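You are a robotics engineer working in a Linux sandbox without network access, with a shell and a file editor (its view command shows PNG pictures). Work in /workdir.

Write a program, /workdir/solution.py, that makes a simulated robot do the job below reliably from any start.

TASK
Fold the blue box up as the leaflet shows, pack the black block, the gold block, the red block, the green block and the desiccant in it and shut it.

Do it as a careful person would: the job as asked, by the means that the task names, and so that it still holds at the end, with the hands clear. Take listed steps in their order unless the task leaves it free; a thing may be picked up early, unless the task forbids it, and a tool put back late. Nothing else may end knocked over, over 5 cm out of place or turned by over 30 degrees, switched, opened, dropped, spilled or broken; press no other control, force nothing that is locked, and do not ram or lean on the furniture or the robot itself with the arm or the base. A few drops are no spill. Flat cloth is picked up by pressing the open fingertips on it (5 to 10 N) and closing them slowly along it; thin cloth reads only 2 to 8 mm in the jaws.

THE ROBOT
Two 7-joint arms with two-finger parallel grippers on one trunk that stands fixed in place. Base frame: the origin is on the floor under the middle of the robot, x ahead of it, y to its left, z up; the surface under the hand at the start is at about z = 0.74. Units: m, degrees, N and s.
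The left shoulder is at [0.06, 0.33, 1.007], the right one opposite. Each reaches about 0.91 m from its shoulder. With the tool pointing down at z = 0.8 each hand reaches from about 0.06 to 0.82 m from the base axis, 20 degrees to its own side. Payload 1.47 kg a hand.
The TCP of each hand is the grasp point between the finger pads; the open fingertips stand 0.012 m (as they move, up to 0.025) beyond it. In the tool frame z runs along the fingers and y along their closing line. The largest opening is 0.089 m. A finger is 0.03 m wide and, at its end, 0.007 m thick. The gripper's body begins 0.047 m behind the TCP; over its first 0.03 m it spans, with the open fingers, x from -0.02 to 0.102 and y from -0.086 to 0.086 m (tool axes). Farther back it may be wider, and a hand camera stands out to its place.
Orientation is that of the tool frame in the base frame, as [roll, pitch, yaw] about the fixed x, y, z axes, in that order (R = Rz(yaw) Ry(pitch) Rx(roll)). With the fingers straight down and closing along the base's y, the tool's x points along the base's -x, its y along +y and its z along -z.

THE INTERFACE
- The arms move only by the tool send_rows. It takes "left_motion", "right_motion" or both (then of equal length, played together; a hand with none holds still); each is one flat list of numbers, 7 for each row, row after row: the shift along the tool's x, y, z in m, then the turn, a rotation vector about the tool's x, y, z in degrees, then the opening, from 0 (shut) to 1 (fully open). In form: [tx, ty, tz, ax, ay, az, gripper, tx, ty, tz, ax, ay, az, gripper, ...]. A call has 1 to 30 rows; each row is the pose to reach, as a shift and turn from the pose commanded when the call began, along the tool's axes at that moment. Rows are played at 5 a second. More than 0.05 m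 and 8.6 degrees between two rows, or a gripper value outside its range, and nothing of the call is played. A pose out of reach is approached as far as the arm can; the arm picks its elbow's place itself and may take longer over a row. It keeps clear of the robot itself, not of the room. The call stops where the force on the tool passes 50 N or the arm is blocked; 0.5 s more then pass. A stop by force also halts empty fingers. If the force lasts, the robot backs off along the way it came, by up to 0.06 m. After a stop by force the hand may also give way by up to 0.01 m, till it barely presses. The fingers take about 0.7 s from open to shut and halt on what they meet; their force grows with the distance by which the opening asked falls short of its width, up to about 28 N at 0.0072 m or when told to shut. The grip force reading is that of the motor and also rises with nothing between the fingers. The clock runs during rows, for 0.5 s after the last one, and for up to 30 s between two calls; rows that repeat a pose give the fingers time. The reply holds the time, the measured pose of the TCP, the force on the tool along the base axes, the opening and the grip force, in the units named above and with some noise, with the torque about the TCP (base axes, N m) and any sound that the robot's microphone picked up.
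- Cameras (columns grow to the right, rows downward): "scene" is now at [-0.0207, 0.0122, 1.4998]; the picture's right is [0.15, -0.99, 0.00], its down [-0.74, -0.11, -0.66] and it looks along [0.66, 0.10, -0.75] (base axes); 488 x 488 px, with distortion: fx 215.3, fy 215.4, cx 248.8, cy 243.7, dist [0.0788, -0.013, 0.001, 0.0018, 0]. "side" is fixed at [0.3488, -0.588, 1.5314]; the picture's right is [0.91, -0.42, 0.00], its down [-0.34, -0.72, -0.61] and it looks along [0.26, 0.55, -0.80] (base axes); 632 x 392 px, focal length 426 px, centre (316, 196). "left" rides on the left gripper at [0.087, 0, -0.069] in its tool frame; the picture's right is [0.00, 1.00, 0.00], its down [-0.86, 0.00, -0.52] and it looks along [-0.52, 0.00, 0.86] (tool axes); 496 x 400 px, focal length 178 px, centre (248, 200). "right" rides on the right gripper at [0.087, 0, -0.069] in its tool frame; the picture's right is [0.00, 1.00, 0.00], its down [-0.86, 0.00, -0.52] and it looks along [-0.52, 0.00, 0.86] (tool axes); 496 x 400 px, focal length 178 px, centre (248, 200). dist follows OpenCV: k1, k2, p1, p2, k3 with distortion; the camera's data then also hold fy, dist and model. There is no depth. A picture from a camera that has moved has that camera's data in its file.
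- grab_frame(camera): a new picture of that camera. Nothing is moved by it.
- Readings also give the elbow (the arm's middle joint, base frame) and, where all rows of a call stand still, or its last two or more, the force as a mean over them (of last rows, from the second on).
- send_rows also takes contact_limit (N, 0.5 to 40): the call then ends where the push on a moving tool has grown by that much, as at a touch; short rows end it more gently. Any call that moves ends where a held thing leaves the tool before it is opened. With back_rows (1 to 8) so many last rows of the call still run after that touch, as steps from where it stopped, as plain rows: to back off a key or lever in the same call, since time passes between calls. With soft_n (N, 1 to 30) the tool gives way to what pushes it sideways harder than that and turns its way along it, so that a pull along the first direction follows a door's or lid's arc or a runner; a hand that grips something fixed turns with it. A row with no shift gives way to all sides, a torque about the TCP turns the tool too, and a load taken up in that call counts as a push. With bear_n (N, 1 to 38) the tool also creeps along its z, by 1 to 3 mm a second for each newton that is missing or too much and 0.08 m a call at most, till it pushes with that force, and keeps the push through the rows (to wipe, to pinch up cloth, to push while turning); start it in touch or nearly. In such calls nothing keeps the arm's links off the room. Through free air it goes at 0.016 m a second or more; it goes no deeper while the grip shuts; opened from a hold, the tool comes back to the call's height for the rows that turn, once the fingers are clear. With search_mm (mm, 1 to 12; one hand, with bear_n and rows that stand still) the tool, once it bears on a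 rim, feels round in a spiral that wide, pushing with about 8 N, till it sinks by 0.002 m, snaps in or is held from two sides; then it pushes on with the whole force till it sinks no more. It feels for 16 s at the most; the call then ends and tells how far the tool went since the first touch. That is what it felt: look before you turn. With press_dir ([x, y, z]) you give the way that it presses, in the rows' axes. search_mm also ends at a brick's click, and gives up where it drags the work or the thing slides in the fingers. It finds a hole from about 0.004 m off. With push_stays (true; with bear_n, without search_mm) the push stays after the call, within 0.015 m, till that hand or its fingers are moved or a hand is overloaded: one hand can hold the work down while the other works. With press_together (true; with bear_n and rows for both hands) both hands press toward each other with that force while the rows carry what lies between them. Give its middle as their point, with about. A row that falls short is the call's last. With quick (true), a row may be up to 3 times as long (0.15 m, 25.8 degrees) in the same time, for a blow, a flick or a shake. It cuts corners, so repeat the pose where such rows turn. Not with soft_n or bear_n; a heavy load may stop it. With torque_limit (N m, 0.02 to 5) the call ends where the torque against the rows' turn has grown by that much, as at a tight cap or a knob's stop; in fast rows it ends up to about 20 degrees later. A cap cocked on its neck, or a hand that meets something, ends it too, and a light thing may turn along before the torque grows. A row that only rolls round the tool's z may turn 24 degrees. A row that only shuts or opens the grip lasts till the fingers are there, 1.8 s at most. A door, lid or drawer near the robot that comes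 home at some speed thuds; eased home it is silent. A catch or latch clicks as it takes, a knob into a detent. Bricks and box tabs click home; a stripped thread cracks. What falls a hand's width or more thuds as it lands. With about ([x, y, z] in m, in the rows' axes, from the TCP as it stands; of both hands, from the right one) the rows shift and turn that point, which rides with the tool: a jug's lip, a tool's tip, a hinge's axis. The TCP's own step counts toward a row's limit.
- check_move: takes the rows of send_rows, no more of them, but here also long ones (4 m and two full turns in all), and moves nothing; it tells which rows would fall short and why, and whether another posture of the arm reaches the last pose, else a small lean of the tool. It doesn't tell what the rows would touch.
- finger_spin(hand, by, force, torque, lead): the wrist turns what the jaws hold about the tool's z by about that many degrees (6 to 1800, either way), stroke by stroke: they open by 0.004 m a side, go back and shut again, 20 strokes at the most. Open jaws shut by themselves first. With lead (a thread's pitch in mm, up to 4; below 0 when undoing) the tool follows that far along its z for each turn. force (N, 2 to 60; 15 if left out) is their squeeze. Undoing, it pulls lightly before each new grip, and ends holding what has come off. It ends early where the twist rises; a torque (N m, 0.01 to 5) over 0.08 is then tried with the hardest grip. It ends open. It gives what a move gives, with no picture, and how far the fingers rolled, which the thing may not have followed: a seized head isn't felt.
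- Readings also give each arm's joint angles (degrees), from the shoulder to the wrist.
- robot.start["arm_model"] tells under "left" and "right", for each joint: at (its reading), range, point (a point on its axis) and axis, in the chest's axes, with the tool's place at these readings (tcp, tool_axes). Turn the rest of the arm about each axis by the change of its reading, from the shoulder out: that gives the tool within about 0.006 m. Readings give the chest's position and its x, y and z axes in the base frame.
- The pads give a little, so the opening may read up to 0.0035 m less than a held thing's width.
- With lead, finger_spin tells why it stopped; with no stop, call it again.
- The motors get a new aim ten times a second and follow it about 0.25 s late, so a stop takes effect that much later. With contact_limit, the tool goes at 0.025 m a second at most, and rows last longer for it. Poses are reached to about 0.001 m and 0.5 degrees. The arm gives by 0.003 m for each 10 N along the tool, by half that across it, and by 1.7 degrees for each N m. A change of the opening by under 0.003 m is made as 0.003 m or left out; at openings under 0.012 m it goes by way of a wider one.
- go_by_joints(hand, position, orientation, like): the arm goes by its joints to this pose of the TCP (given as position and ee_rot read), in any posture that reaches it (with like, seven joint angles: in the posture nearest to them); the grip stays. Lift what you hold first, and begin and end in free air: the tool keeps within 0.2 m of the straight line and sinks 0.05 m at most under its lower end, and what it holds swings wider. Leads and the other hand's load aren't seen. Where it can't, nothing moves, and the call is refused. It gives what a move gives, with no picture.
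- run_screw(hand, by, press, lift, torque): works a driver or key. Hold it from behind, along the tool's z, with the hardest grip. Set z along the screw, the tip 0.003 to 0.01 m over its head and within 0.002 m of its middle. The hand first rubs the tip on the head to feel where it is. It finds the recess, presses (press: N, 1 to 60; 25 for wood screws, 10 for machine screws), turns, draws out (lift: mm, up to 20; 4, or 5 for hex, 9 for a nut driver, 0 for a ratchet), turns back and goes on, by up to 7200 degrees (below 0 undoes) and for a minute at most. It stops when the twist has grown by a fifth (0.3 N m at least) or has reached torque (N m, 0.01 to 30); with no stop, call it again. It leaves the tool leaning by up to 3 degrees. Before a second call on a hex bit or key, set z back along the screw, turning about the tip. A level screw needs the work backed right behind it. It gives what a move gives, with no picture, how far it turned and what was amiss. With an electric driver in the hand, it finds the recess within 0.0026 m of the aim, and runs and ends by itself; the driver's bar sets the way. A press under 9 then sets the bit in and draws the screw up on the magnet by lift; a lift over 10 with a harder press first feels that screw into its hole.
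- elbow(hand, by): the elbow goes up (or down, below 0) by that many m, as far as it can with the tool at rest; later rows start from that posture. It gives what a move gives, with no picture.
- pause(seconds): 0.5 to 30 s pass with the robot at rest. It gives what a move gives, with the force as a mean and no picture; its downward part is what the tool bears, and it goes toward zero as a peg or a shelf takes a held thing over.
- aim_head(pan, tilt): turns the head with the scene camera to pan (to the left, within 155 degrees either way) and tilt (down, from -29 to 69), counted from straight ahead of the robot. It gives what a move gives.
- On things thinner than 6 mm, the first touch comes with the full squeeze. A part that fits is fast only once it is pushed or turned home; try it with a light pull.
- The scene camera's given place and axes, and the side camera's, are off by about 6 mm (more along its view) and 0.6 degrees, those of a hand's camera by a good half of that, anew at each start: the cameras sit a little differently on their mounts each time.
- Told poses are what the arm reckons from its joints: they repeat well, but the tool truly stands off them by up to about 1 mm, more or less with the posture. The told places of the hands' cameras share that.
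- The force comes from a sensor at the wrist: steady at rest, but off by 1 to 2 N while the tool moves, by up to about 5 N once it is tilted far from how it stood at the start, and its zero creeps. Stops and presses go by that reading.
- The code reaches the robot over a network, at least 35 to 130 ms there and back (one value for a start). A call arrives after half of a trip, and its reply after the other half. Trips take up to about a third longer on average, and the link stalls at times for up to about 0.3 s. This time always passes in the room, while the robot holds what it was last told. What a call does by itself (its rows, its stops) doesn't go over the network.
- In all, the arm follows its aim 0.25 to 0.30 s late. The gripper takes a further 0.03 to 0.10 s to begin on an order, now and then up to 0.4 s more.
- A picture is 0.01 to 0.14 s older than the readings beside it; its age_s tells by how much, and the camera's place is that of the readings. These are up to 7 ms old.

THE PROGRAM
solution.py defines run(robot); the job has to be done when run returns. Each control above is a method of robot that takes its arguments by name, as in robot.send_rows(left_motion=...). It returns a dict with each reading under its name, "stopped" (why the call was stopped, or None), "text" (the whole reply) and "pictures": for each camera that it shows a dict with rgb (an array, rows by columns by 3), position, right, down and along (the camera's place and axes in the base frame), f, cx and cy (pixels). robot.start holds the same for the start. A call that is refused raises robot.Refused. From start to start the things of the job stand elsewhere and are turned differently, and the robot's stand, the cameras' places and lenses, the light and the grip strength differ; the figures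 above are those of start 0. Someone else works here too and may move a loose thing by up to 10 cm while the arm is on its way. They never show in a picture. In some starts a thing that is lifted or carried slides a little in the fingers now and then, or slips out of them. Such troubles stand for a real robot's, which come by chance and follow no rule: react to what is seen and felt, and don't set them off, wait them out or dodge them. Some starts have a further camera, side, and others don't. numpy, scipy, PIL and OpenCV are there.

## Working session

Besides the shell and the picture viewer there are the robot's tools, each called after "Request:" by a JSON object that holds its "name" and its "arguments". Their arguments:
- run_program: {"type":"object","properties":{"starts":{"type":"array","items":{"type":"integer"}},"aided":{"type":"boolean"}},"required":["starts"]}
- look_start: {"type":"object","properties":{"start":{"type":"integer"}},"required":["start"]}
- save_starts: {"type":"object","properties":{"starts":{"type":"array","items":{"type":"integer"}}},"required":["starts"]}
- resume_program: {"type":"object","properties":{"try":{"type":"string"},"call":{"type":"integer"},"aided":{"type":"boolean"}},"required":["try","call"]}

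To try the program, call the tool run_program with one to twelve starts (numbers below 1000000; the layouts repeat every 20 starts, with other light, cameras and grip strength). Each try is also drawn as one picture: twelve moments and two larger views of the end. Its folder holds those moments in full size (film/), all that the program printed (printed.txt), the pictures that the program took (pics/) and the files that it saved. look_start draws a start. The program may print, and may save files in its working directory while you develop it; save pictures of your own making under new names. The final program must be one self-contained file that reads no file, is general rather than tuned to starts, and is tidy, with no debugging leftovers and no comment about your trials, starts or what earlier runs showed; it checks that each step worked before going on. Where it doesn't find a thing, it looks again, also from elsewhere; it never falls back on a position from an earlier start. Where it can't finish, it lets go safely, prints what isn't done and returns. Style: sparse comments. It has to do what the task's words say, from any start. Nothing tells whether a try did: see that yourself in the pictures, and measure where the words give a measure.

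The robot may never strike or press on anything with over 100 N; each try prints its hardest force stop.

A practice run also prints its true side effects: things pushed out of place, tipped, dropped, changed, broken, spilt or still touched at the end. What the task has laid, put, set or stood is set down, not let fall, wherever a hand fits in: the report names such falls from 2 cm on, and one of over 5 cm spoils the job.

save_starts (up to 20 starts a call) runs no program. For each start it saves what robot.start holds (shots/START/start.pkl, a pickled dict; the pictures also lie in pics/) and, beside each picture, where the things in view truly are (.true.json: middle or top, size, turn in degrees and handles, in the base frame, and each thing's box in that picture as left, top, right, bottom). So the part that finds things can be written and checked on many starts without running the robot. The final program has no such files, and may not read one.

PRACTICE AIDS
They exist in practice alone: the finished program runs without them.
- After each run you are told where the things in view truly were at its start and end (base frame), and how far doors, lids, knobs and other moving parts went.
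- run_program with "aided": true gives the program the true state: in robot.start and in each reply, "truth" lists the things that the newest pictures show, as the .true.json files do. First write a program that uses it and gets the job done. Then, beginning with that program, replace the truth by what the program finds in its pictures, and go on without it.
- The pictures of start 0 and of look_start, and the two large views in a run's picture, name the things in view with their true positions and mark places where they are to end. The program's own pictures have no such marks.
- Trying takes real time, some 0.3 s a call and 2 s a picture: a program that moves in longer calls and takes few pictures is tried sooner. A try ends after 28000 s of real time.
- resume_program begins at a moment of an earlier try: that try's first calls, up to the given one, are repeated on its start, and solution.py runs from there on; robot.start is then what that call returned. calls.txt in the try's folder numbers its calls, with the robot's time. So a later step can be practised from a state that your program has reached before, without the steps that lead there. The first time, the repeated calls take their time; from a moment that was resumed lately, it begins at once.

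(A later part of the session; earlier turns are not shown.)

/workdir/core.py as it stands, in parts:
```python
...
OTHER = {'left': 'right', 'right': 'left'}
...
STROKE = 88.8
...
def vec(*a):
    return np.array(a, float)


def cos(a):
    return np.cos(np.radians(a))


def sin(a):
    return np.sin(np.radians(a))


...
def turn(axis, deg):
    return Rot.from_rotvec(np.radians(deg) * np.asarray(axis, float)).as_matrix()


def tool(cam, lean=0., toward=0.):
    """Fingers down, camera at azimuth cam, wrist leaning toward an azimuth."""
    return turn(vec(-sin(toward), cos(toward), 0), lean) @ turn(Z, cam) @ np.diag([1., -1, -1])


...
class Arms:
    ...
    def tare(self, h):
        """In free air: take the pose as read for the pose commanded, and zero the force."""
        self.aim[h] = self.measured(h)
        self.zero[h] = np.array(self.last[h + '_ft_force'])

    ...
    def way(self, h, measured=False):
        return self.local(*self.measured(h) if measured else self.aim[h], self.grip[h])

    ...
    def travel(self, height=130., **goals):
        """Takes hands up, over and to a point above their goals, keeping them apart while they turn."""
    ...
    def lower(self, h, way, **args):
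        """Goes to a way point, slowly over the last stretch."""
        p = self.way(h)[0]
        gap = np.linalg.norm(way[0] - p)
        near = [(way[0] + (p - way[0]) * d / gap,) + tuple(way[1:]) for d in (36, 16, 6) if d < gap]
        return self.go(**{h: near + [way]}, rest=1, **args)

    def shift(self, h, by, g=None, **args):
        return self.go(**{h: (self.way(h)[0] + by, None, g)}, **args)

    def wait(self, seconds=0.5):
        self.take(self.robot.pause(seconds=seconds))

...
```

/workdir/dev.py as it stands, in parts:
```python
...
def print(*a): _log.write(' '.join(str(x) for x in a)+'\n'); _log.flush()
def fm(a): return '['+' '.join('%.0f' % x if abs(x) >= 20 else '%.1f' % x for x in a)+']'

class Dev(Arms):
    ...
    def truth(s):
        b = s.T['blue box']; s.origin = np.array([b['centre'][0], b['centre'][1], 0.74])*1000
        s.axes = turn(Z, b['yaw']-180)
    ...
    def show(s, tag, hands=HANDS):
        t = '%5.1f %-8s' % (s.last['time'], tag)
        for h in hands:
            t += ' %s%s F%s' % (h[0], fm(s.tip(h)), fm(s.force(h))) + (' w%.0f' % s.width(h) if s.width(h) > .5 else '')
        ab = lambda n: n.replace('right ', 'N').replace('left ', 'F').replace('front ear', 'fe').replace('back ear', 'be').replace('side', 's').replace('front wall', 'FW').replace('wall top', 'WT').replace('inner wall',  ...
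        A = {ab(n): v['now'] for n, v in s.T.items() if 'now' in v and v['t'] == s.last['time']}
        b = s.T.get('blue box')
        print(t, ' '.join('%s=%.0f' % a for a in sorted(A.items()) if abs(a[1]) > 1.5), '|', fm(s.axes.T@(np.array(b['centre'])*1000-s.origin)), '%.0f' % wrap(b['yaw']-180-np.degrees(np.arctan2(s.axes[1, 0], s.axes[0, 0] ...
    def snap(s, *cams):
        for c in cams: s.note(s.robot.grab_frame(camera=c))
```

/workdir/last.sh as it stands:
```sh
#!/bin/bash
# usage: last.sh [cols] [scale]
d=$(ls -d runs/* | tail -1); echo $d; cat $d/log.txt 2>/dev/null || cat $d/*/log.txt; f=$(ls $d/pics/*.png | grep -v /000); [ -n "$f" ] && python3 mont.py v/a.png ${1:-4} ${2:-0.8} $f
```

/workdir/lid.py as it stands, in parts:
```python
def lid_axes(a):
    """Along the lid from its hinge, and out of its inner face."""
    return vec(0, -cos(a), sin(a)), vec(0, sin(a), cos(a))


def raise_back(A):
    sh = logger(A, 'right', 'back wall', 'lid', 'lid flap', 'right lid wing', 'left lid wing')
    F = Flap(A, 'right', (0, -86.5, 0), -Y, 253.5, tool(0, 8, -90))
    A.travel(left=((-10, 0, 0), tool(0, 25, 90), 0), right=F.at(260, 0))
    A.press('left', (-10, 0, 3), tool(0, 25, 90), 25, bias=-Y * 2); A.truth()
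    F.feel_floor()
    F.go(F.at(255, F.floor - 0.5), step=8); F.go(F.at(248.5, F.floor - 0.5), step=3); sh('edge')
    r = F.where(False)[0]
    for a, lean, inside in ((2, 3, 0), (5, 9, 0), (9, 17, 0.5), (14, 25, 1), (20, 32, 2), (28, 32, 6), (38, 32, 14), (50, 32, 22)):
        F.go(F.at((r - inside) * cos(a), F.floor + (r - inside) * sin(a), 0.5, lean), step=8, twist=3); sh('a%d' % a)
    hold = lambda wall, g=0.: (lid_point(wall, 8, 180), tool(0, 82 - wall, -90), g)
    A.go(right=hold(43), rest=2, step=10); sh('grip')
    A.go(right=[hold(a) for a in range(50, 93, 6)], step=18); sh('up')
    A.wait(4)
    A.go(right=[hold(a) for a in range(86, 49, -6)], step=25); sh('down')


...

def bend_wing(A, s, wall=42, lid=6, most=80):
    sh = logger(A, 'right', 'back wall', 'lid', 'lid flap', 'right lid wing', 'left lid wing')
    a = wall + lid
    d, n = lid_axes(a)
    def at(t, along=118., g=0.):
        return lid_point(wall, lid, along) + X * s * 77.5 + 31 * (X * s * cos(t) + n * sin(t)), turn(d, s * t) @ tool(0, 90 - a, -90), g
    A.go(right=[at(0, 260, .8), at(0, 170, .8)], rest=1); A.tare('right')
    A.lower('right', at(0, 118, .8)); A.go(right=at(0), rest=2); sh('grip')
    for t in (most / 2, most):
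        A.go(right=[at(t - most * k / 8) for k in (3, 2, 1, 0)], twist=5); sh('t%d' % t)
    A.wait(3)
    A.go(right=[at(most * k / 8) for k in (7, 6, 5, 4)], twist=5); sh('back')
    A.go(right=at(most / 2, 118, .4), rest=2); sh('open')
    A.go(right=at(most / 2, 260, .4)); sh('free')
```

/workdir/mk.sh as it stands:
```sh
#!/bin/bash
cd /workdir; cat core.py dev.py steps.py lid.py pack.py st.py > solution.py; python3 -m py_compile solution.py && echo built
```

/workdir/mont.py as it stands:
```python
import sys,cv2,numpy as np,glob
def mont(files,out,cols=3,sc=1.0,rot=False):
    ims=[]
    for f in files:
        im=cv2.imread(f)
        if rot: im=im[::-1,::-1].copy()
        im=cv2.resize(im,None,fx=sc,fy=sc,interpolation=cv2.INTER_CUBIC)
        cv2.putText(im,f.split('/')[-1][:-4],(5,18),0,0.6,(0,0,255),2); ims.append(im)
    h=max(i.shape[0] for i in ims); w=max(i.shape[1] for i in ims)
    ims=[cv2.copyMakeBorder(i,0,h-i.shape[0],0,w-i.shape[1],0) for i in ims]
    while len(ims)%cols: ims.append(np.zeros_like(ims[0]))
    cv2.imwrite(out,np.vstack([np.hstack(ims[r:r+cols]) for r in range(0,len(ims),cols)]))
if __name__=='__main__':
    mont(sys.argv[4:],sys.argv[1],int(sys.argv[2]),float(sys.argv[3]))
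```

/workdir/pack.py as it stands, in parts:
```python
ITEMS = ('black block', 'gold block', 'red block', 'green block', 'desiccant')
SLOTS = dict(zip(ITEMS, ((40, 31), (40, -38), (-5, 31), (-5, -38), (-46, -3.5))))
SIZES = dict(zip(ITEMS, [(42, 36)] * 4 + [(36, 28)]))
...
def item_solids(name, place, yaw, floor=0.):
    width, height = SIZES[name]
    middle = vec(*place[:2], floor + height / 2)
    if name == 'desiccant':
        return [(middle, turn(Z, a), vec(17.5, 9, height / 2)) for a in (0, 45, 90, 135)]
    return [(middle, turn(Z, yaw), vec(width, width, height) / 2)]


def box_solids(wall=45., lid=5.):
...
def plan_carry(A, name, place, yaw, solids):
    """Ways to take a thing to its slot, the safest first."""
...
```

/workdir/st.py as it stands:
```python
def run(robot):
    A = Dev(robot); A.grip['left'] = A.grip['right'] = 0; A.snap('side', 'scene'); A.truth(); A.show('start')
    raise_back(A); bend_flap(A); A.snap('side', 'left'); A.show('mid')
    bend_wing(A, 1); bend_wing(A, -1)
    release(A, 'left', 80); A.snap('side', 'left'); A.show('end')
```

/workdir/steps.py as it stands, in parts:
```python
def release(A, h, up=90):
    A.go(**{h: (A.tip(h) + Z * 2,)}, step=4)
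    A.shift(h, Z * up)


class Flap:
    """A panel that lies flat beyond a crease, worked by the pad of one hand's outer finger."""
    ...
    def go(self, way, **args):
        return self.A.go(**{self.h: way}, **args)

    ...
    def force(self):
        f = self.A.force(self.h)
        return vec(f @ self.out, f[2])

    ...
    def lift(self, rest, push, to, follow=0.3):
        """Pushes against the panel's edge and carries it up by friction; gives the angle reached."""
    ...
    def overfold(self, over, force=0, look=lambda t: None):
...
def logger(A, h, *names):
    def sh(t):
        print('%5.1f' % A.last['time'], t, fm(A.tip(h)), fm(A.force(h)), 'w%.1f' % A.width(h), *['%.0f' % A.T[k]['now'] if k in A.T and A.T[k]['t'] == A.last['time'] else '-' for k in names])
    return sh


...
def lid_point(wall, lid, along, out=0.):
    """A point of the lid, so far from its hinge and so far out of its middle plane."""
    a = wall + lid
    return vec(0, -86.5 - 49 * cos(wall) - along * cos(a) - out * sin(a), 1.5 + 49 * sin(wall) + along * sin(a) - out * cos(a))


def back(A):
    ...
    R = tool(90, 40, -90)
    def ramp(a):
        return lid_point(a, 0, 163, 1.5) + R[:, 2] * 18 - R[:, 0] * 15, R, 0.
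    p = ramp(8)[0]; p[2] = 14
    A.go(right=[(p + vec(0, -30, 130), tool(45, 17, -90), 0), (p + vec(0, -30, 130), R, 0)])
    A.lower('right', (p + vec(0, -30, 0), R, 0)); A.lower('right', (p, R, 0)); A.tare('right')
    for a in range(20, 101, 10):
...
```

View /workdir/v/a.png

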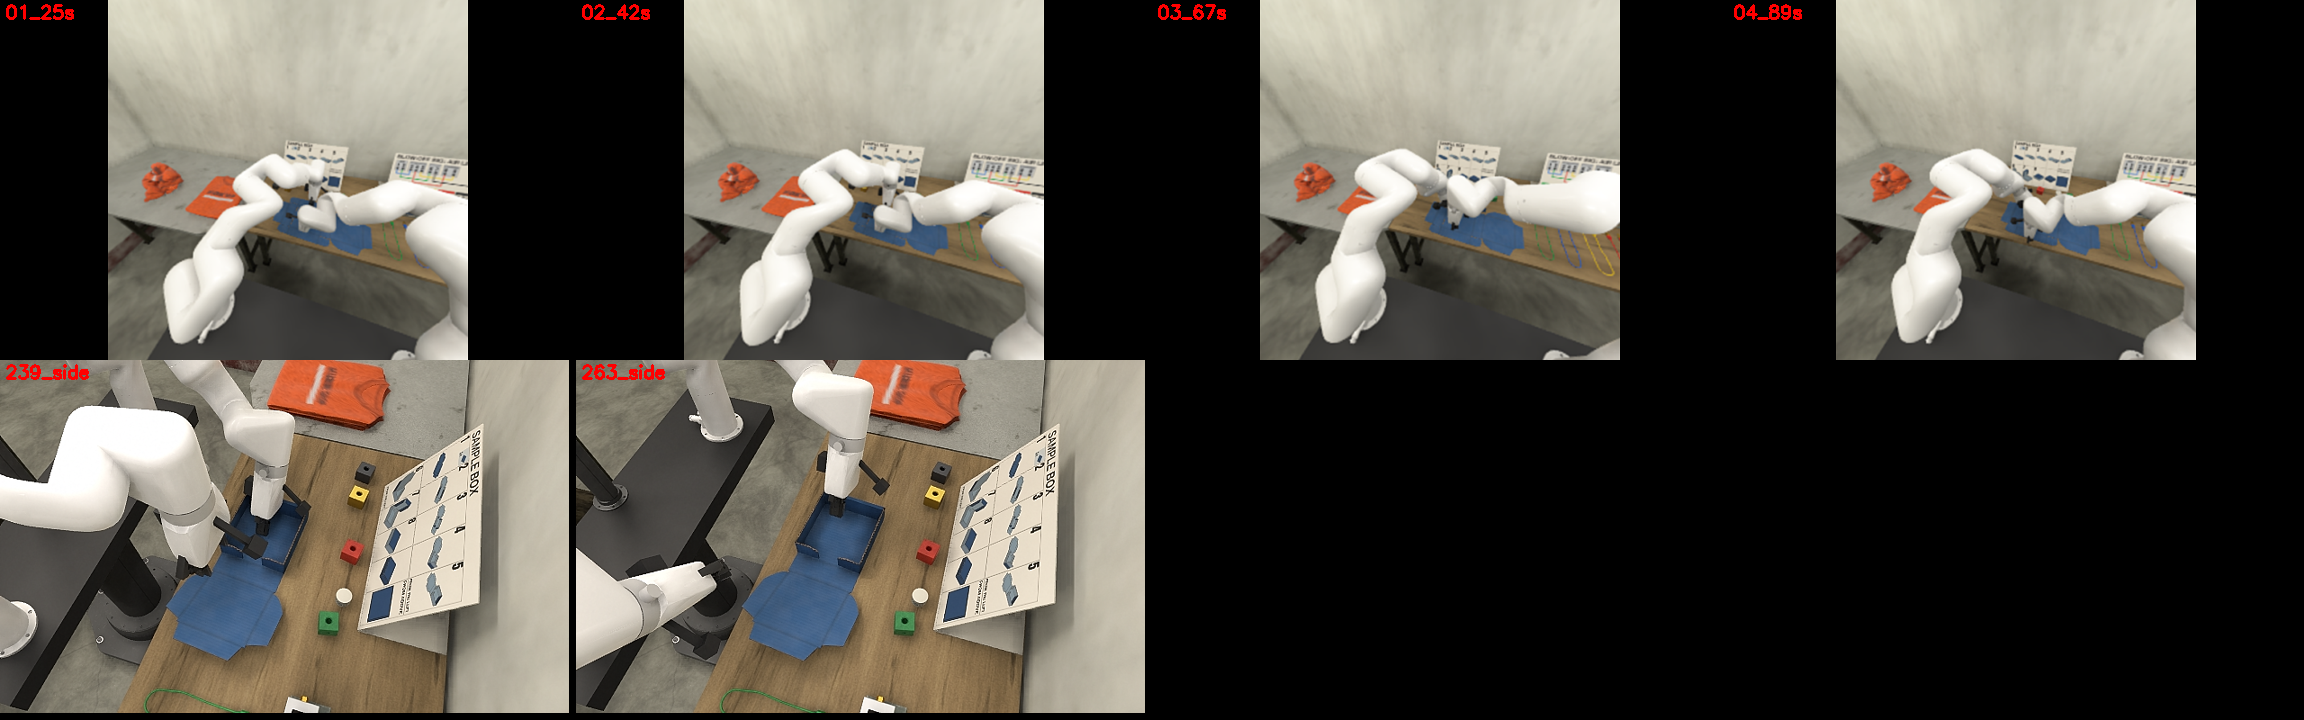

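```bash
cd /workdir; python3 - <<'E'
s=open('lid.py').read()
a=s.index("    F.go(F.at(255, F.floor - 0.5)"); b=s.index("    hold = lambda wall")
s=s[:a]+"""    F.lift(0, 6, 50); A.wait(3); sh('first')
    F.go([F.at(250 * cos(a), 250 * sin(a), 0.5, -0.3 * max(0, a - 15)) for a in range(45, 9, -5)]); sh('back')
    F.go([F.at(275, 50, .5), F.at(278, 40, 1, 27), F.at(275, 10, 1, 27)], step=15)
    F.go([F.at(239 * cos(a) - 0, 239 * sin(a), 1, np.interp(a, (5, 25), (27, 32))) for a in range(3, 49, 5)], step=15); sh('second')
"""+s[b:]
open('lid.py','w').write(s)
E
./mk.sh
```

```text
built
```

Request:
{"name": "resume_program", "arguments": {"try": "038_start12", "call": 167, "aided": true}}

```text
start 12: the program ran to its end; ended at 389 s after 59 calls; force stops 0; side effects: none; picture: runs/047_start12/film.png
truly, at the start (base frame, m): blue box middle [0.525, 0.058, 0.741], turned 175.0 degrees; black block middle [0.732, 0.325, 0.758], turned 167.0 degrees; blue box inside top [0.525, 0.057, 0.743], turned 175.0 degrees; gold block middle [0.73, 0.235, 0.758], turned -101.0 degrees; red block middle [0.747, 0.068, 0.758], turned -102.0 degrees; green block middle [0.732, -0.123, 0.758], turned 12.0 degrees; desiccant middle [0.752, -0.053, 0.754], turned -65.0 degrees; blue box right lid wing middle [0.41, -0.153, 0.741], turned to 0.0 degrees (shut 90.0, open 0.0); blue box lid middle [0.506, -0.158, 0.741], turned to 0.0 degrees (shut 90.0, open 0.0); blue box right back ear middle [0.409, -0.043, 0.741], turned to 0.0 degrees (shut 90.0, open 0.0); blue box back wall middle [0.515, -0.053, 0.741], turned to -0.0 degrees (shut 90.0, open 0.0); blue box lid flap middle [0.497, -0.259, 0.741], turned to 0.0 degrees (shut 90.0, open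 0.0); blue box left lid wing middle [0.601, -0.17, 0.741], turned to 0.0 degrees (shut 90.0, open 0.0); blue box right front ear middle [0.429, 0.18, 0.741], turned to -0.0 degrees (shut 90.0, open 0.0); blue box left back ear middle [0.621, -0.061, 0.741], turned to 0.0 degrees (shut 90.0, open 0.0); blue box right side middle [0.419, 0.068, 0.741], turned to 0.0 degrees (shut 90.0, open 0.0)
truly, at the end (base frame, m): blue box middle [0.528, 0.062, 0.741], turned 175.0 degrees; black block middle [0.732, 0.325, 0.758], turned 167.0 degrees; blue box inside top [0.528, 0.06, 0.743], turned 175.0 degrees; gold block middle [0.73, 0.235, 0.758], turned -101.0 degrees; red block middle [0.747, 0.068, 0.758], turned -102.0 degrees; green block middle [0.732, -0.123, 0.758], turned 12.0 degrees; desiccant middle [0.752, -0.053, 0.754], turned -65.0 degrees; blue box wall top middle [0.536, 0.145, 0.79], turned to 93.8 degrees (shut 90.0, open 0.0); blue box inner wall middle [0.535, 0.141, 0.766], turned to 85.3 degrees (shut 90.0, open 0.0); blue box right side middle [0.447, 0.069, 0.766], turned to 89.7 degrees (shut 90.0, open 0.0); blue box front wall middle [0.536, 0.148, 0.766], turned to 89.4 degrees (shut 90.0, open 0.0); blue box left side middle [0.61, 0.055, 0.766], turned to 89.8 degrees (shut 90.0, open 0.0); blue box left front ear middle [0.588, 0.14, 0.766], turned to 89.6 degrees (shut 90.0, open 0.0); blue box right back ear middle [0.467, -0.016, 0.766], turned to 91.8 degrees (shut 90.0, open 0.0); blue box left back ear middle [0.575, -0.024, 0.766], turned to 92.5 degrees (shut 90.0, open 0.0); blue box lid flap middle [0.506, -0.195, 0.895], turned to 15.8 degrees (shut 90.0, open 0.0)
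truly, parts that move: blue box right lid wing turns from 90 (shut) to 0 (open) degrees: 0 at the start, 0 to 79.8 on the way, 40.3 at the end; blue box lid turns from 90 (shut) to 0 (open) degrees: 0 at the start, -0.1 to 6.7 on the way, 6.7 at the end; blue box right back ear turns from 90 (shut) to 0 (open) degrees: 0 at the start, 0 to 91.9 on the way, 91.8 at the end; blue box back wall turns from 90 (shut) to 0 (open) degrees: -0 at the start, -0 to 68.1 on the way, 29.2 at the end; blue box lid flap turns from 90 (shut) to 0 (open) degrees: 0 at the start, -5.9 to 56 on the way, 15.8 at the end; blue box left lid wing turns from 90 (shut) to 0 (open) degrees: 0 at the start, 0 to 79.2 on the way, 39.9 at the end; blue box right front ear turns from 90 (shut) to 0 (open) degrees: -0 at the start, -0 to -0 on the way, -0 at the end; blue box left back ear turns from 90 (shut) to 0 (open) degrees: 0 at the start, 0 to 92.6 on the way, 92.5 at the end
```

```bash
cd /workdir; ./last.sh 4 0.7
```

```text
runs/047_start12
277.6 start    l[-0.7 79 79] F[-0.2 0.1 0.2] r[-2.9 -29 114] F[-0.3 0.2 0.2] FW=89 Fbe=93 Ffe=90 Fs=90 IW=85 Nbe=92 Ns=90 WT=94 | [0.0 0.0 1.0] 0  
  floor -0.3 [261 0.5] [0.1 2.1]
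  edge [251 0.3] [4.9 2.4]
  lift 0:5,-2.4 10:5,-0.0 20:5,0.5 30:3,0.4 40:-0,-0.0
309.1 first [0.3 -251 159] [0.0 -0.1 0.0] w44.7 0 - - - -
311.3 back [0.2 -308 47] [0.1 0.1 0.3] w44.7 - - 1 - -
318.5 second [-0.7 -210 206] [-0.1 -0.8 -0.2] w88.8 - - 2 - -
320.5 grip [0.1 -237 175] [-0.9 -2.5 2.0] w2.7 - - -5 - -
324.3 up [-0.1 -54 228] [1.5 -0.5 1.6] w3.3 68 - -6 - -
331.0 down [-0.0 -215 193] [-1.5 -2.6 4.1] w3.3 - - -5 - -
332.4 f20 [0.3 -214 192] [-0.9 -2.1 3.7] w3.3 - - 13
333.8 f40 [0.7 -208 192] [1.0 -1.3 3.3] w3.3 - - 34
335.2 f60 [0.3 -201 190] [1.6 -1.1 2.4] w3.3 - - 56
340.6 back [0.4 -210 192] [-0.7 -2.7 3.8] w3.3 - - 26
343.1 open [0.1 -210 192] [-0.1 -0.1 0.1] w53.1 - - 27
344.9 free [0.3 -214 253] [-0.2 -0.2 0.3] w52.8 28 - -
344.9 mid      l[-9.7 0.4 4.1] F[-0.7 1.5 25] r[0.3 -214 253] F[-0.2 -0.2 0.3] w53 BW=28 FW=89 Fbe=92 Ffe=90 Fs=90 IW=85 Nbe=92 Ns=90 WT=94 | [0.0 0.0 1.0] 0  
351.8 grip [109 -203 122] [-0.4 -2.6 0.2] w3.3 - - - - 0
354.0 t40 [102 -188 135] [1.3 -2.7 0.1] w3.3 - - 27 - 39
356.2 t80 [83 -180 142] [1.2 -2.3 0.3] w3.3 - - 17 - 79
362.1 back [102 -187 135] [0.4 -2.4 1.1] w3.3 - - 22 - 40
363.9 open [102 -187 135] [0.5 -0.1 0.1] w36.0 - - - - 40
365.5 free [101 -282 241] [0.1 -0.1 0.2] w36.0 29 - - - -
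372.4 grip [-108 -203 122] [-2.3 -3.4 1.3] w3.3 - - - 0 -
374.6 t40 [-101 -188 135] [-3.0 -3.1 1.0] w3.3 - - 22 40 -
376.9 t80 [-82 -180 143] [-1.4 -2.3 0.0] w3.3 - - 6 80 -
382.6 back [-100 -188 136] [-1.8 -2.6 0.9] w3.3 - - 16 40 -
384.5 open [-100 -187 136] [-0.5 -0.1 -0.3] w36.0 - - - 40 -
386.1 free [-101 -282 241] [-0.4 0.3 -0.4] w36.0 29 - - - -
389.1 end      l[-9.5 0.5 86] F[0.0 -0.5 -0.4] r[-101 -282 240] F[-0.5 0.4 -0.2] w36 FW=89 Fbe=92 Ffe=90 Fs=90 IW=85 Nbe=92 Ns=90 WT=94 flap=16 | [0.0 0.0 1.0] 0  
```

```bash
cd /workdir; grep " 31[0-9]\.\| 320\." runs/047*/calls.txt | tr '\n' ';'; python3 - <<'E'
s=open('lid.py').read()
a=s.index("    hold = lambda wall"); b=s.index("def bend_wing")
s=s[:a]+"""    carry_up(A)


def carry_up(A):
    sh = logger(A, 'right', 'back wall', 'lid', 'lid flap', 'right lid wing', 'left lid wing')
    hold = lambda a, g=0., r=236.: (vec(0, -86.5, 1.5) + lid_axes(a)[0] * r, tool(0, 90 - a, -90), g)
    A.go(right=hold(52, 0, 235), rest=2, step=10); sh('grip')
    A.go(right=[hold(a) for a in range(56, 101, 4)], step=18); sh('up'); A.snap('left', 'side'); A.show('up')
    A.wait(4)
    A.go(right=[hold(a) for a in range(94, 51, -6)], step=25); sh('down')
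    A.go(right=hold(50, .7), rest=1); A.go(right=hold(50, .7, 300)); A.snap('left', 'side'); A.show('free')


def bend_flap(A, a=48):
    sh = logger(A, 'right', 'back wall', 'lid', 'lid flap')
    def at(a, f, r=27., g=0.):
        return vec(0, -86.5, 1.5) + lid_axes(a)[0] * 212 + lid_axes(a + f)[0] * r, tool(0, 90 - a - f, -90), g
    A.go(right=[at(a, 0, 100, .9)], rest=1); A.tare('right'); A.lower('right', at(a, 0, 26, .9))
    A.go(right=at(a, 0, 26), rest=2); sh('grip')
    for k in np.linspace(0, 1, 5)[1:]:
        A.go(right=[at(a * (1 - j), 90 * j) for j in (k - 1 / 6, k - 1 / 12, k)], step=12, twist=5); sh('k%.2f' % k)
    F = Flap(A, 'right', (0, -298.5, 0), -Y, 36, tool(0, 8, -90))
    F.overfold(175, 6, sh); A.shift('right', Z * 90); A.snap('left', 'side'); A.show('free')


"""+s[b:]
open('lid.py','w').write(s)
E
cat > st.py <<'E'
def run(robot):
    A = Dev(robot); A.grip['left'] = 0; A.snap('side', 'scene'); A.truth(); A.show('start')
    carry_up(A); bend_wing(A, 1); bend_wing(A, -1); bend_flap(A)
    release(A, 'left', 80); A.snap('side', 'left'); A.show('end')
E
./mk.sh
```

```text
189 311.3 s send_rows;190 313.7 s send_rows;191 318.5 s send_rows;192 320.5 s send_rows;built
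```

Request:
{"name": "resume_program", "arguments": {"try": "047_start12", "call": 191, "aided": true}}

```text
start 12: the program ran to its end; ended at 406 s after 48 calls; force stops 0; side effects: none; picture: runs/048_start12/film.png
truly, at the start (base frame, m): blue box middle [0.525, 0.058, 0.741], turned 175.0 degrees; black block middle [0.732, 0.325, 0.758], turned 167.0 degrees; blue box inside top [0.525, 0.057, 0.743], turned 175.0 degrees; gold block middle [0.73, 0.235, 0.758], turned -101.0 degrees; red block middle [0.747, 0.068, 0.758], turned -102.0 degrees; green block middle [0.732, -0.123, 0.758], turned 12.0 degrees; desiccant middle [0.752, -0.053, 0.754], turned -65.0 degrees; blue box right lid wing middle [0.41, -0.153, 0.741], turned to 0.0 degrees (shut 90.0, open 0.0); blue box lid middle [0.506, -0.158, 0.741], turned to 0.0 degrees (shut 90.0, open 0.0); blue box right back ear middle [0.409, -0.043, 0.741], turned to 0.0 degrees (shut 90.0, open 0.0); blue box back wall middle [0.515, -0.053, 0.741], turned to -0.0 degrees (shut 90.0, open 0.0); blue box lid flap middle [0.497, -0.259, 0.741], turned to 0.0 degrees (shut 90.0, open 0.0); blue box left lid wing middle [0.601, -0.17, 0.741], turned to 0.0 degrees (shut 90.0, open 0.0); blue box right front ear middle [0.429, 0.18, 0.741], turned to -0.0 degrees (shut 90.0, open 0.0); blue box left back ear middle [0.621, -0.061, 0.741], turned to 0.0 degrees (shut 90.0, open 0.0); blue box right side middle [0.419, 0.068, 0.741], turned to 0.0 degrees (shut 90.0, open 0.0)
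truly, at the end (base frame, m): blue box middle [0.527, 0.062, 0.741], turned 175.0 degrees; black block middle [0.732, 0.325, 0.758], turned 167.0 degrees; blue box inside top [0.527, 0.06, 0.743], turned 175.0 degrees; gold block middle [0.73, 0.235, 0.758], turned -101.0 degrees; red block middle [0.747, 0.068, 0.758], turned -102.0 degrees; green block middle [0.732, -0.123, 0.758], turned 12.0 degrees; desiccant middle [0.752, -0.053, 0.754], turned -65.0 degrees; blue box wall top middle [0.534, 0.145, 0.79], turned to 93.8 degrees (shut 90.0, open 0.0); blue box right side middle [0.445, 0.069, 0.766], turned to 89.7 degrees (shut 90.0, open 0.0); blue box inner wall middle [0.533, 0.142, 0.766], turned to 85.3 degrees (shut 90.0, open 0.0); blue box lid flap middle [0.502, -0.228, 0.781], turned to 101.4 degrees (shut 90.0, open 0.0); blue box front wall middle [0.534, 0.149, 0.766], turned to 89.4 degrees (shut 90.0, open 0.0); blue box left side middle [0.608, 0.055, 0.766], turned to 89.8 degrees (shut 90.0, open 0.0); blue box right back ear middle [0.466, -0.015, 0.766], turned to 91.8 degrees (shut 90.0, open 0.0); blue box left front ear middle [0.586, 0.141, 0.766], turned to 89.6 degrees (shut 90.0, open 0.0); blue box left back ear middle [0.574, -0.024, 0.766], turned to 92.5 degrees (shut 90.0, open 0.0)
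truly, parts that move: blue box right lid wing turns from 90 (shut) to 0 (open) degrees: 0 at the start, 0 to 79.3 on the way, 40 at the end; blue box lid turns from 90 (shut) to 0 (open) degrees: 0 at the start, -0.1 to 6.7 on the way, 3.3 at the end; blue box right back ear turns from 90 (shut) to 0 (open) degrees: 0 at the start, 0 to 91.9 on the way, 91.8 at the end; blue box back wall turns from 90 (shut) to 0 (open) degrees: -0 at the start, -0 to 75.9 on the way, 32.7 at the end; blue box lid flap turns from 90 (shut) to 0 (open) degrees: 0 at the start, -5.4 to 172 on the way, 101.4 at the end; blue box left lid wing turns from 90 (shut) to 0 (open) degrees: 0 at the start, -0.3 to 79.5 on the way, 39.7 at the end; blue box right front ear turns from 90 (shut) to 0 (open) degrees: -0 at the start, -0 to -0 on the way, -0 at the end; blue box left back ear turns from 90 (shut) to 0 (open) degrees: 0 at the start, 0 to 92.6 on the way, 92.5 at the end
```

```bash
cd /workdir; ./last.sh 4 0.7 | sed 's/ F[Wbfs][a-z]*=[0-9]*//g; s/ N[bfs][a-z]*=[0-9]*//g; s/ [IW][WT]=[0-9]*//g'; tail -1 $(ls -d runs/* | tail -1)/calls.txt
```

```text
runs/048_start12
318.5 start    l[-9.4 0.6 4.4] F[-0.6 2.3 25] r[-0.9 -210 207] F[-0.1 -0.8 -0.4] w89 flap=2 | [0.0 0.0 1.0] 0  
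320.5 grip [0.8 -232 187] [-0.3 -1.7 1.0] w3.3 - - -5 - -
323.5 up [1.0 -46 235] [-2.6 -0.9 1.4] w3.3 76 - -5 - -
323.5 up       l[-9.2 0.5 4.4] F[-0.2 1.8 25] r[1.0 -46 235] F[-2.6 -0.9 1.4] w3 BW=76 flap=-5 | [0.0 0.0 1.0] 0  
330.6 down [1.8 -234 189] [0.1 -2.9 3.6] w3.3 - - -4 - -
333.8 free     l[-9.1 0.3 4.4] F[0.0 1.8 25] r[0.8 -279 231] F[-0.4 -0.1 -0.3] w62 | [1.0 0.1 1.0] 0  
341.4 grip [108 -204 122] [0.6 -2.2 0.6] w2.7 - - - - -0
343.6 t40 [101 -188 135] [1.3 -2.8 1.2] w3.3 - - -0 - 39
345.8 t80 [83 -180 143] [2.3 -2.1 0.4] w3.3 - - -0 - 79
351.6 back [101 -188 135] [0.2 -2.2 1.1] w3.3 - - -0 - 40
353.4 open [101 -187 135] [0.2 0.0 0.2] w36.0 - - - - 40
355.8 free [102 -282 240] [0.0 0.0 0.4] w36.0 33 - - - -
363.6 grip [-108 -203 122] [-2.0 -3.3 2.1] w2.7 - - - 0 -
365.9 t40 [-101 -187 136] [-0.8 -2.1 0.4] w3.3 - - -0 40 -
368.1 t80 [-82 -179 143] [0.1 -2.4 0.3] w3.3 - - -0 79 -
373.9 back [-101 -187 135] [-0.8 -2.2 0.7] w3.3 - - -0 40 -
375.7 open [-101 -186 136] [-0.5 -0.2 0.0] w36.0 - - - 40 -
378.1 free [-101 -280 241] [-0.5 -0.0 0.2] w36.0 33 - - - -
384.1 grip [-0.2 -247 179] [-1.3 -1.8 2.1] w2.7 - - -2
385.9 k0.25 [0.2 -272 150] [-0.3 -0.0 1.3] w3.3 - - 17
387.8 k0.50 [-0.0 -291 113] [-0.2 -1.2 1.4] w3.3 - - 40
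390.4 k0.75 [0.3 -299 73] [2.6 -0.1 0.5] w3.3 - - 64
392.2 k1.00 [-0.4 -300 30] [-0.2 -0.3 5.2] w3.3 - -0 88
392.2 85 [-0.4 -300 30] [-0.2 -0.3 5.2] w3.3 - -0 88
395.0 over [-0.8 -257 10.5] [-0.3 -0.7 3.3] w31.2 - -0 171
396.0 more [-0.8 -257 9.7] [-2.4 -2.6 8.4] w31.5 - -0 172
402.6 back [-1.5 -293 28] [0.2 0.2 0.0] w31.2 - 3 101
404.0 free     l[-8.9 0.2 4.5] F[-0.9 0.6 25] r[-1.0 -292 118] F[0.2 -0.1 0.0] w31 flap=101 | [1.0 0.1 1.0] 0  
406.2 end      l[-15.8 -0.6 70] F[-0.4 -0.6 -0.5] r[-1.0 -292 118] F[0.3 0.1 -0.2] w31 flap=101 | [-1.0 -0.1 1.0] 0  
239 406.4 s grab_frame
```

```bash
cd /workdir; cat >> lid.py <<'E'


def shut(A):
    sh = logger(A, 'right', 'back wall', 'lid', 'lid flap', 'right lid wing', 'left lid wing')
    def look(tag): A.snap('side'); A.show(tag)
    R = tool(90, 40, -90)
    def ramp(a, along=163):
        wall = min(0.9 * a, 91)
        return lid_point(wall, a - wall, along, 1.5) + R[:, 2] * 18 - R[:, 0] * 15, R, 0.
    turned = {1: turn(X, -15) @ tool(0, 8, 0), -1: turn(X, 10) @ tool(90, 20, 180)}
    def wing(s, a, u):
        Q = turned[s]
        edge = 15 * Q[:, 0] if s > 0 else 6.7 * Q[:, 1] * -np.sign(Q[0, 1])
        return lid_point(91, a - 91, 118, -28) + X * s * u + Y * 2 + edge, Q, 0.
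    p = ramp(8)[0]; p[2] = 14
    A.travel(200, left=(vec(130, 100, 0), turned[1], 0), right=(p - Y * 30, R, 0))
    A.lower('right', (p - Y * 30, R, 0)); A.lower('right', (p, R, 0))
    A.go(right=[ramp(a) for a in range(15, 121, 5)], step=20); look('ramp')
    A.go(left=[wing(1, 118, 125)], rest=1); A.tare('left')
    A.go(left=[wing(1, 118, 84)], step=8, rest=1); look('far')
    A.go(right=[ramp(110), ramp(100)], step=15); look('let go')
    A.go(right=[(vec(-130, -90, 190), tool(90, 20, -135)), wing(-1, 118, 125)], rest=1); A.tare('right')
    A.go(right=wing(-1, 118, 84), step=8, rest=1); look('near')
    A.go(left=wing(1, 118, 71), right=wing(-1, 118, 71), step=4, rest=1); look('squeeze')
    for a in (128, 138, 148, 158):
        A.go(left=wing(1, a, 71), right=wing(-1, a, 71), step=8); look('a%d' % a)
    A.go(left=wing(1, 158, 100), right=wing(-1, 158, 100), step=8); look('open')
    A.go(left=(vec(130, 180, 200),), right=[(vec(-100, 0, 200),), (vec(0, 40, 170), tool(90, 15, -90))], rest=1); A.tare('right'); look('above')
    for z in (120, 100, 80, 65, 55, 51, 47):
        A.go(right=(vec(0, 50, z),), step=8, rest=1); sh('z%d' % z)
        if A.force('right')[2] > 10: break
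    A.wait(5); look('held')
    A.shift('right', Z * 90); look('free'); A.wait(10); look('later'); A.wait(30); look('later')
E
cat > st.py <<'E'
def park(h):
    return (vec(20, 260 if h == 'left' else -260, 170), tool(0), 1)

def pack(A):
    A.travel(170, left=park('left'), right=park('right')); A.snap('side', 'left', 'right')
    P = {n: (A.axes.T @ (vec(*A.T[n]['centre']) * 1000 - A.origin), A.T[n]['yaw'] - A.T['blue box']['yaw'] + 180, 0) for n in ITEMS}
    for n in ITEMS:
        p, yaw, _ = P.pop(n)
        plan = plan_carry(A, n, p, yaw, box_solids(8, 0) + [x for k, v in P.items() for x in item_solids(k, *v)])[0]
        h, (p, R), path, g = plan['hand'], plan['grasp'], plan['path'], plan['opening']
        print(n, h, fm(plan['note']))
        if abs(A.way(OTHER[h])[0][1]) < 250: A.go(**{OTHER[h]: park(OTHER[h])})
        A.go(**{h: [(vec(*p[:2], 130), R, g), (p + Z * 75,)]}, rest=1); A.tare(h)
        A.lower(h, (p, R, g)); A.go(**{h: (None, None, 0)}, rest=2)
        A.go(**{h: path[:5]}, carrying=True, rest=2)
        A.lower(h, (path[5][0] + Z * 2, path[5][1])); A.go(**{h: (path[6][0] + Z * 2,)}, step=5); A.go(**{h: (path[6][0] - Z * 1.5,)}, rest=1)
        A.go(**{h: (None, None, (SIZES[n][0] + 9) / STROKE)}, rest=1); A.shift(h, Z * 80); A.snap(h)
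        print('   at', fm(A.axes.T @ (vec(*A.T[n]['centre']) * 1000 - A.origin)), A.T[n]['yaw'] - A.T['blue box']['yaw'] + 180)
        P[n] = (SLOTS[n], 0, 3)
    A.show('packed')

def run(robot):
    A = Dev(robot); A.grip['left'] = 0; A.snap('side', 'scene'); A.truth(); A.show('start')
    pack(A); shut(A)
E
cat > last.sh <<'E'
#!/bin/bash
d=$(ls -d runs/* | tail -1); echo $d; cat $d/log.txt | sed "$2"; f=$(ls $d/pics/*.png | grep -v /000 | tail -12); [ -n "$f" ] && python3 mont.py v/a.png 4 ${1:-0.7} $f
E
./mk.sh
```

```text
built
```

Request:
{"name": "resume_program", "arguments": {"try": "048_start12", "call": 239, "aided": true}}

```text
start 12: the program ran to its end; ended at 598 s after 100 calls; force stops 0; side effects: none; picture: runs/049_start12/film.png
truly, at the start (base frame, m): blue box middle [0.525, 0.058, 0.741], turned 175.0 degrees; black block middle [0.732, 0.325, 0.758], turned 167.0 degrees; blue box inside top [0.525, 0.057, 0.743], turned 175.0 degrees; gold block middle [0.73, 0.235, 0.758], turned -101.0 degrees; red block middle [0.747, 0.068, 0.758], turned -102.0 degrees; green block middle [0.732, -0.123, 0.758], turned 12.0 degrees; desiccant middle [0.752, -0.053, 0.754], turned -65.0 degrees; blue box right lid wing middle [0.41, -0.153, 0.741], turned to 0.0 degrees (shut 90.0, open 0.0); blue box lid middle [0.506, -0.158, 0.741], turned to 0.0 degrees (shut 90.0, open 0.0); blue box right back ear middle [0.409, -0.043, 0.741], turned to 0.0 degrees (shut 90.0, open 0.0); blue box back wall middle [0.515, -0.053, 0.741], turned to -0.0 degrees (shut 90.0, open 0.0); blue box lid flap middle [0.497, -0.259, 0.741], turned to 0.0 degrees (shut 90.0, open 0.0); blue box left lid wing middle [0.601, -0.17, 0.741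], turned to 0.0 degrees (shut 90.0, open 0.0); blue box right front ear middle [0.429, 0.18, 0.741], turned to -0.0 degrees (shut 90.0, open 0.0); blue box left back ear middle [0.621, -0.061, 0.741], turned to 0.0 degrees (shut 90.0, open 0.0); blue box right side middle [0.419, 0.068, 0.741], turned to 0.0 degrees (shut 90.0, open 0.0)
truly, at the end (base frame, m): blue box middle [0.527, 0.083, 0.741], turned 171.0 degrees; black block middle [0.571, 0.107, 0.761], turned 171.0 degrees; blue box inside top [0.527, 0.081, 0.743], turned 171.0 degrees; gold block middle [0.559, 0.039, 0.761], turned -99.0 degrees; red block middle [0.525, 0.114, 0.761], turned -98.0 degrees; green block middle [0.515, 0.044, 0.761], turned -8.0 degrees; desiccant middle [0.48, 0.086, 0.757], turned -50.0 degrees; blue box wall top middle [0.539, 0.165, 0.79], turned to 93.6 degrees (shut 90.0, open 0.0); blue box inner wall middle [0.539, 0.162, 0.766], turned to 85.5 degrees (shut 90.0, open 0.0); blue box front wall middle [0.54, 0.169, 0.766], turned to 89.4 degrees (shut 90.0, open 0.0); blue box left side middle [0.607, 0.071, 0.766], turned to 90.5 degrees (shut 90.0, open 0.0); blue box right side middle [0.447, 0.095, 0.766], turned to 90.5 degrees (shut 90.0, open 0.0); blue box lid flap middle [0.506, -0.057, 0.927], turned to 101.1 degrees (shut 90.0, open 0.0); blue box lid middle [0.505, -0.06, 0.847], turned to 47.1 degrees (shut 90.0, open 0.0); blue box left back ear middle [0.568, -0.006, 0.766], turned to 92.4 degrees (shut 90.0, open 0.0); blue box right back ear middle [0.462, 0.009, 0.766], turned to 91.7 degrees (shut 90.0, open 0.0)
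truly, parts that move: blue box right lid wing turns from 90 (shut) to 0 (open) degrees: 0 at the start, 0 to 79.3 on the way, 3.2 at the end; blue box lid turns from 90 (shut) to 0 (open) degrees: 0 at the start, -0.1 to 96.5 on the way, 47.1 at the end; blue box right back ear turns from 90 (shut) to 0 (open) degrees: 0 at the start, 0 to 91.8 on the way, 91.7 at the end; blue box back wall turns from 90 (shut) to 0 (open) degrees: -0 at the start, -0 to 75.9 on the way, 31.3 at the end; blue box lid flap turns from 90 (shut) to 0 (open) degrees: 0 at the start, -5.4 to 172 on the way, 101.1 at the end; blue box left lid wing turns from 90 (shut) to 0 (open) degrees: 0 at the start, -0.3 to 79.5 on the way, 14.8 at the end; blue box right front ear turns from 90 (shut) to 0 (open) degrees: -0 at the start, -0 to -0 on the way, -0 at the end; blue box left back ear turns from 90 (shut) to 0 (open) degrees: 0 at the start, 0 to 92.5 on the way, 92.4 at the end
```

```bash
cd /workdir; ./last.sh 0.7 's/ [FN][bfs]e*=[0-9]*//g; s/ [IWF][WT]=[0-9]*//g'
```

```text
runs/049_start12
406.4 start    l[-14.4 -0.5 70] F[-0.3 -0.2 -0.2] r[-0.2 -292 118] F[-0.0 0.1 -0.5] w31 flap=101 | [0.0 0.0 1.0] 0  
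black block left [-8.0 20 26 6.0 8.0 123]
   at [39 31 21] 180.0
gold block left [-6.0 15.0 26 4.2 8.0 100]
   at [37 -38 21] -90.0
red block left [-7.0 20 26 6.0 8.0 62]
   at [-6.7 31 21] -90.0
green block right [17.0 25 26 4.1 8.0 47]
   at [-6.6 -40 21] 0.0
desiccant left [-20 20 26 2.5 8.0 7.5]
   at [-48 -4.2 17.0] -42.0
505.2 packed   l[-43 -3.5 96] F[0.3 0.2 0.3] w45 r[21 -261 169] F[-0.3 -0.3 -0.1] w89 flap=101 | [0.0 0.0 1.0] 0  
518.5 ramp     l[130 100 200] F[-0.2 -0.0 -0.2] r[0.2 -5.2 168] F[0.2 -0.6 0.4] BW=69 Fw=40 Nw=40 flap=101 lid=59 | [0.1 10.0 1.0] 0  
522.4 far      l[101 -3.0 141] F[5.6 0.2 -0.2] r[0.2 -5.6 169] F[-0.3 -0.6 0.8] BW=70 Fw=63 Nw=40 flap=101 lid=58 | [-1.9 9.9 1.0] 0  
523.9 let go   l[101 -3.5 141] F[6.3 -1.2 0.0] r[-0.0 -60 187] F[0.2 0.1 0.0] BW=70 Fw=63 Nw=40 flap=101 lid=58 | [-1.9 9.9 1.0] 0  
528.3 near     l[100 -3.5 141] F[4.9 -0.8 0.4] r[-96 -2.2 138] F[-8.8 -1.1 -0.9] Fw=63 Nw=67 flap=101 lid=58 | [-1.9 9.9 1.0] 0  
530.0 squeeze  l[97 -1.0 143] F[26 -2.1 -4.2] r[-96 2.3 137] F[-28 -2.4 2.6] Fw=67 Nw=67 flap=101 lid=58 | [-2.1 12.9 1.0] 0  
531.4 a128     l[97 11.6 132] F[27 -3.3 -0.4] r[-96 16.6 124] F[-27 -2.5 4.7] Fw=64 Nw=64 flap=101 lid=66 | [-2.3 14.9 1.0] -1  
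532.7 a138     l[98 23 117] F[29 -4.2 2.3] r[-97 30 108] F[-27 -2.5 6.9] Fw=58 Nw=58 flap=101 lid=74 | [-2.5 16.8 1.0] -1  
534.0 a148     l[100 31 102] F[26 -4.5 8.5] r[-100 40 91] F[-29 -2.2 10.3] Fw=48 Nw=48 flap=101 lid=82 | [-2.7 18.8 1.0] -2  
535.2 a158     l[102 36 89] F[26 -3.0 17.5] r[-103 48 79] F[-34 -7.0 24] Fw=31 Nw=33 flap=101 lid=89 | [-1.8 21 1.0] -4  
536.7 open     l[113 33 75] F[-6.0 -1.9 12.1] r[-100 36 72] F[4.0 -2.9 9.0] Fw=4 Nw=3 flap=101 lid=96 | [-1.8 21 1.0] -4  
539.9 above    l[130 180 201] F[-0.0 0.4 0.4] r[0.3 39 170] F[0.0 0.0 0.0] Fw=15 flap=101 lid=47 | [-1.8 21 1.0] -4  
542.3 z120 [-0.1 50 120] [0.0 -0.2 -0.4] w0.0 - - 101 - -
543.8 z100 [-0.6 50 100] [0.0 -0.1 0.0] w0.0 - 47 - - -
545.2 z80 [-0.0 50 80] [0.0 0.0 0.0] w0.0 31 - - - -
546.4 z65 [-0.5 50 65] [0.1 -0.1 0.0] w0.0 31 - - - -
547.6 z55 [-0.2 50 55] [-0.1 -0.2 -0.3] w0.0 31 - - - -
548.6 z51 [0.1 50 51] [0.3 -0.2 -0.3] w0.0 31 - - - -
549.7 z47 [-0.9 50 47] [0.1 0.0 -0.2] w0.0 31 - - - -
555.4 held     l[130 180 201] F[-0.2 0.4 0.2] r[-0.8 50 47] F[-0.1 0.2 -0.3] BW=31 | [-1.8 21 1.0] -4  
556.7 free     l[130 180 201] F[0.1 0.3 0.1] r[0.3 49 137] F[0.2 -0.3 -0.6] flap=101 lid=47 | [-1.8 21 1.0] -4  
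567.4 later    l[130 180 201] F[-0.0 0.4 0.2] r[-0.0 50 137] F[-0.2 -0.1 -0.6] flap=101 lid=47 | [-1.8 21 1.0] -4  
598.1 later    l[130 180 201] F[0.1 0.1 0.0] r[-0.0 50 137] F[-0.2 -0.0 -0.1] flap=101 lid=47 | [-1.8 21 1.0] -4  
```

```bash
cd /workdir; grep " 505\." runs/049*/calls.txt; python3 - <<'E'
s=open('lid.py').read()
a=s.index("    def ramp(a, along=163):"); b=s.index("    turned = {")
s=s[:a]+"""    def ramp(a):
        wall = min(0.93 * a, 91)
        along = np.interp(a, (10, 50, 55, 100), (151, 140, 138, 148))
        return lid_point(wall, a - wall, along, 1.5 + (163 - along) * max(0, np.tan(np.radians(50 - a)))) - R[:, 0] * 15, R, 0.
"""+s[b:]
s=s.replace("""    p = ramp(8)[0]; p[2] = 14
""","""    p = ramp(8)[0]; p[2] = 12
""").replace("""    A.travel(200, left=(vec(130, 100, 0)""","""    A.travel(200, left=(vec(130, 100, 0), turned[1], 0), right=((0, -292, 0), tool(0, 14, 90), .6))
    hold = lambda a, g=0.: (lid_point(a, 0, 158.5, -22), tool(0, 11 + a, 90), g)
    A.lower('right', hold(5, .6)); A.go(right=hold(5), rest=2); sh('grip')
    A.go(right=[hold(a) for a in range(10, 51, 5)]); A.wait(2); sh('up')
    A.go(right=[hold(a) for a in (42, 34, 26)]); A.go(right=hold(26, .6), rest=1); A.shift('right', Z * 60); look('rest')
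    A.travel(200, left=(vec(130, 100, 0)""").replace("""A.go(right=[ramp(a) for a in range(15, 121, 5)], step=20); look('ramp')""","""A.go(right=[ramp(a) for a in range(15, 91, 5)], step=20); look('ramp'); A.go(right=[ramp(a) for a in range(94, 119, 4)], step=20); look('ramp')""").replace("A.wait(10); look('later'); A.wait(30); look('later')","A.wait(10); look('later')")
open('lid.py','w').write(s)
E
sed -i 's/pack(A); shut(A)/shut(A)/; s/A.grip\[.left.\] = 0; //' st.py; ./mk.sh
```

```text
296 505.2 s send_rows
297 505.3 s grab_frame
built
```

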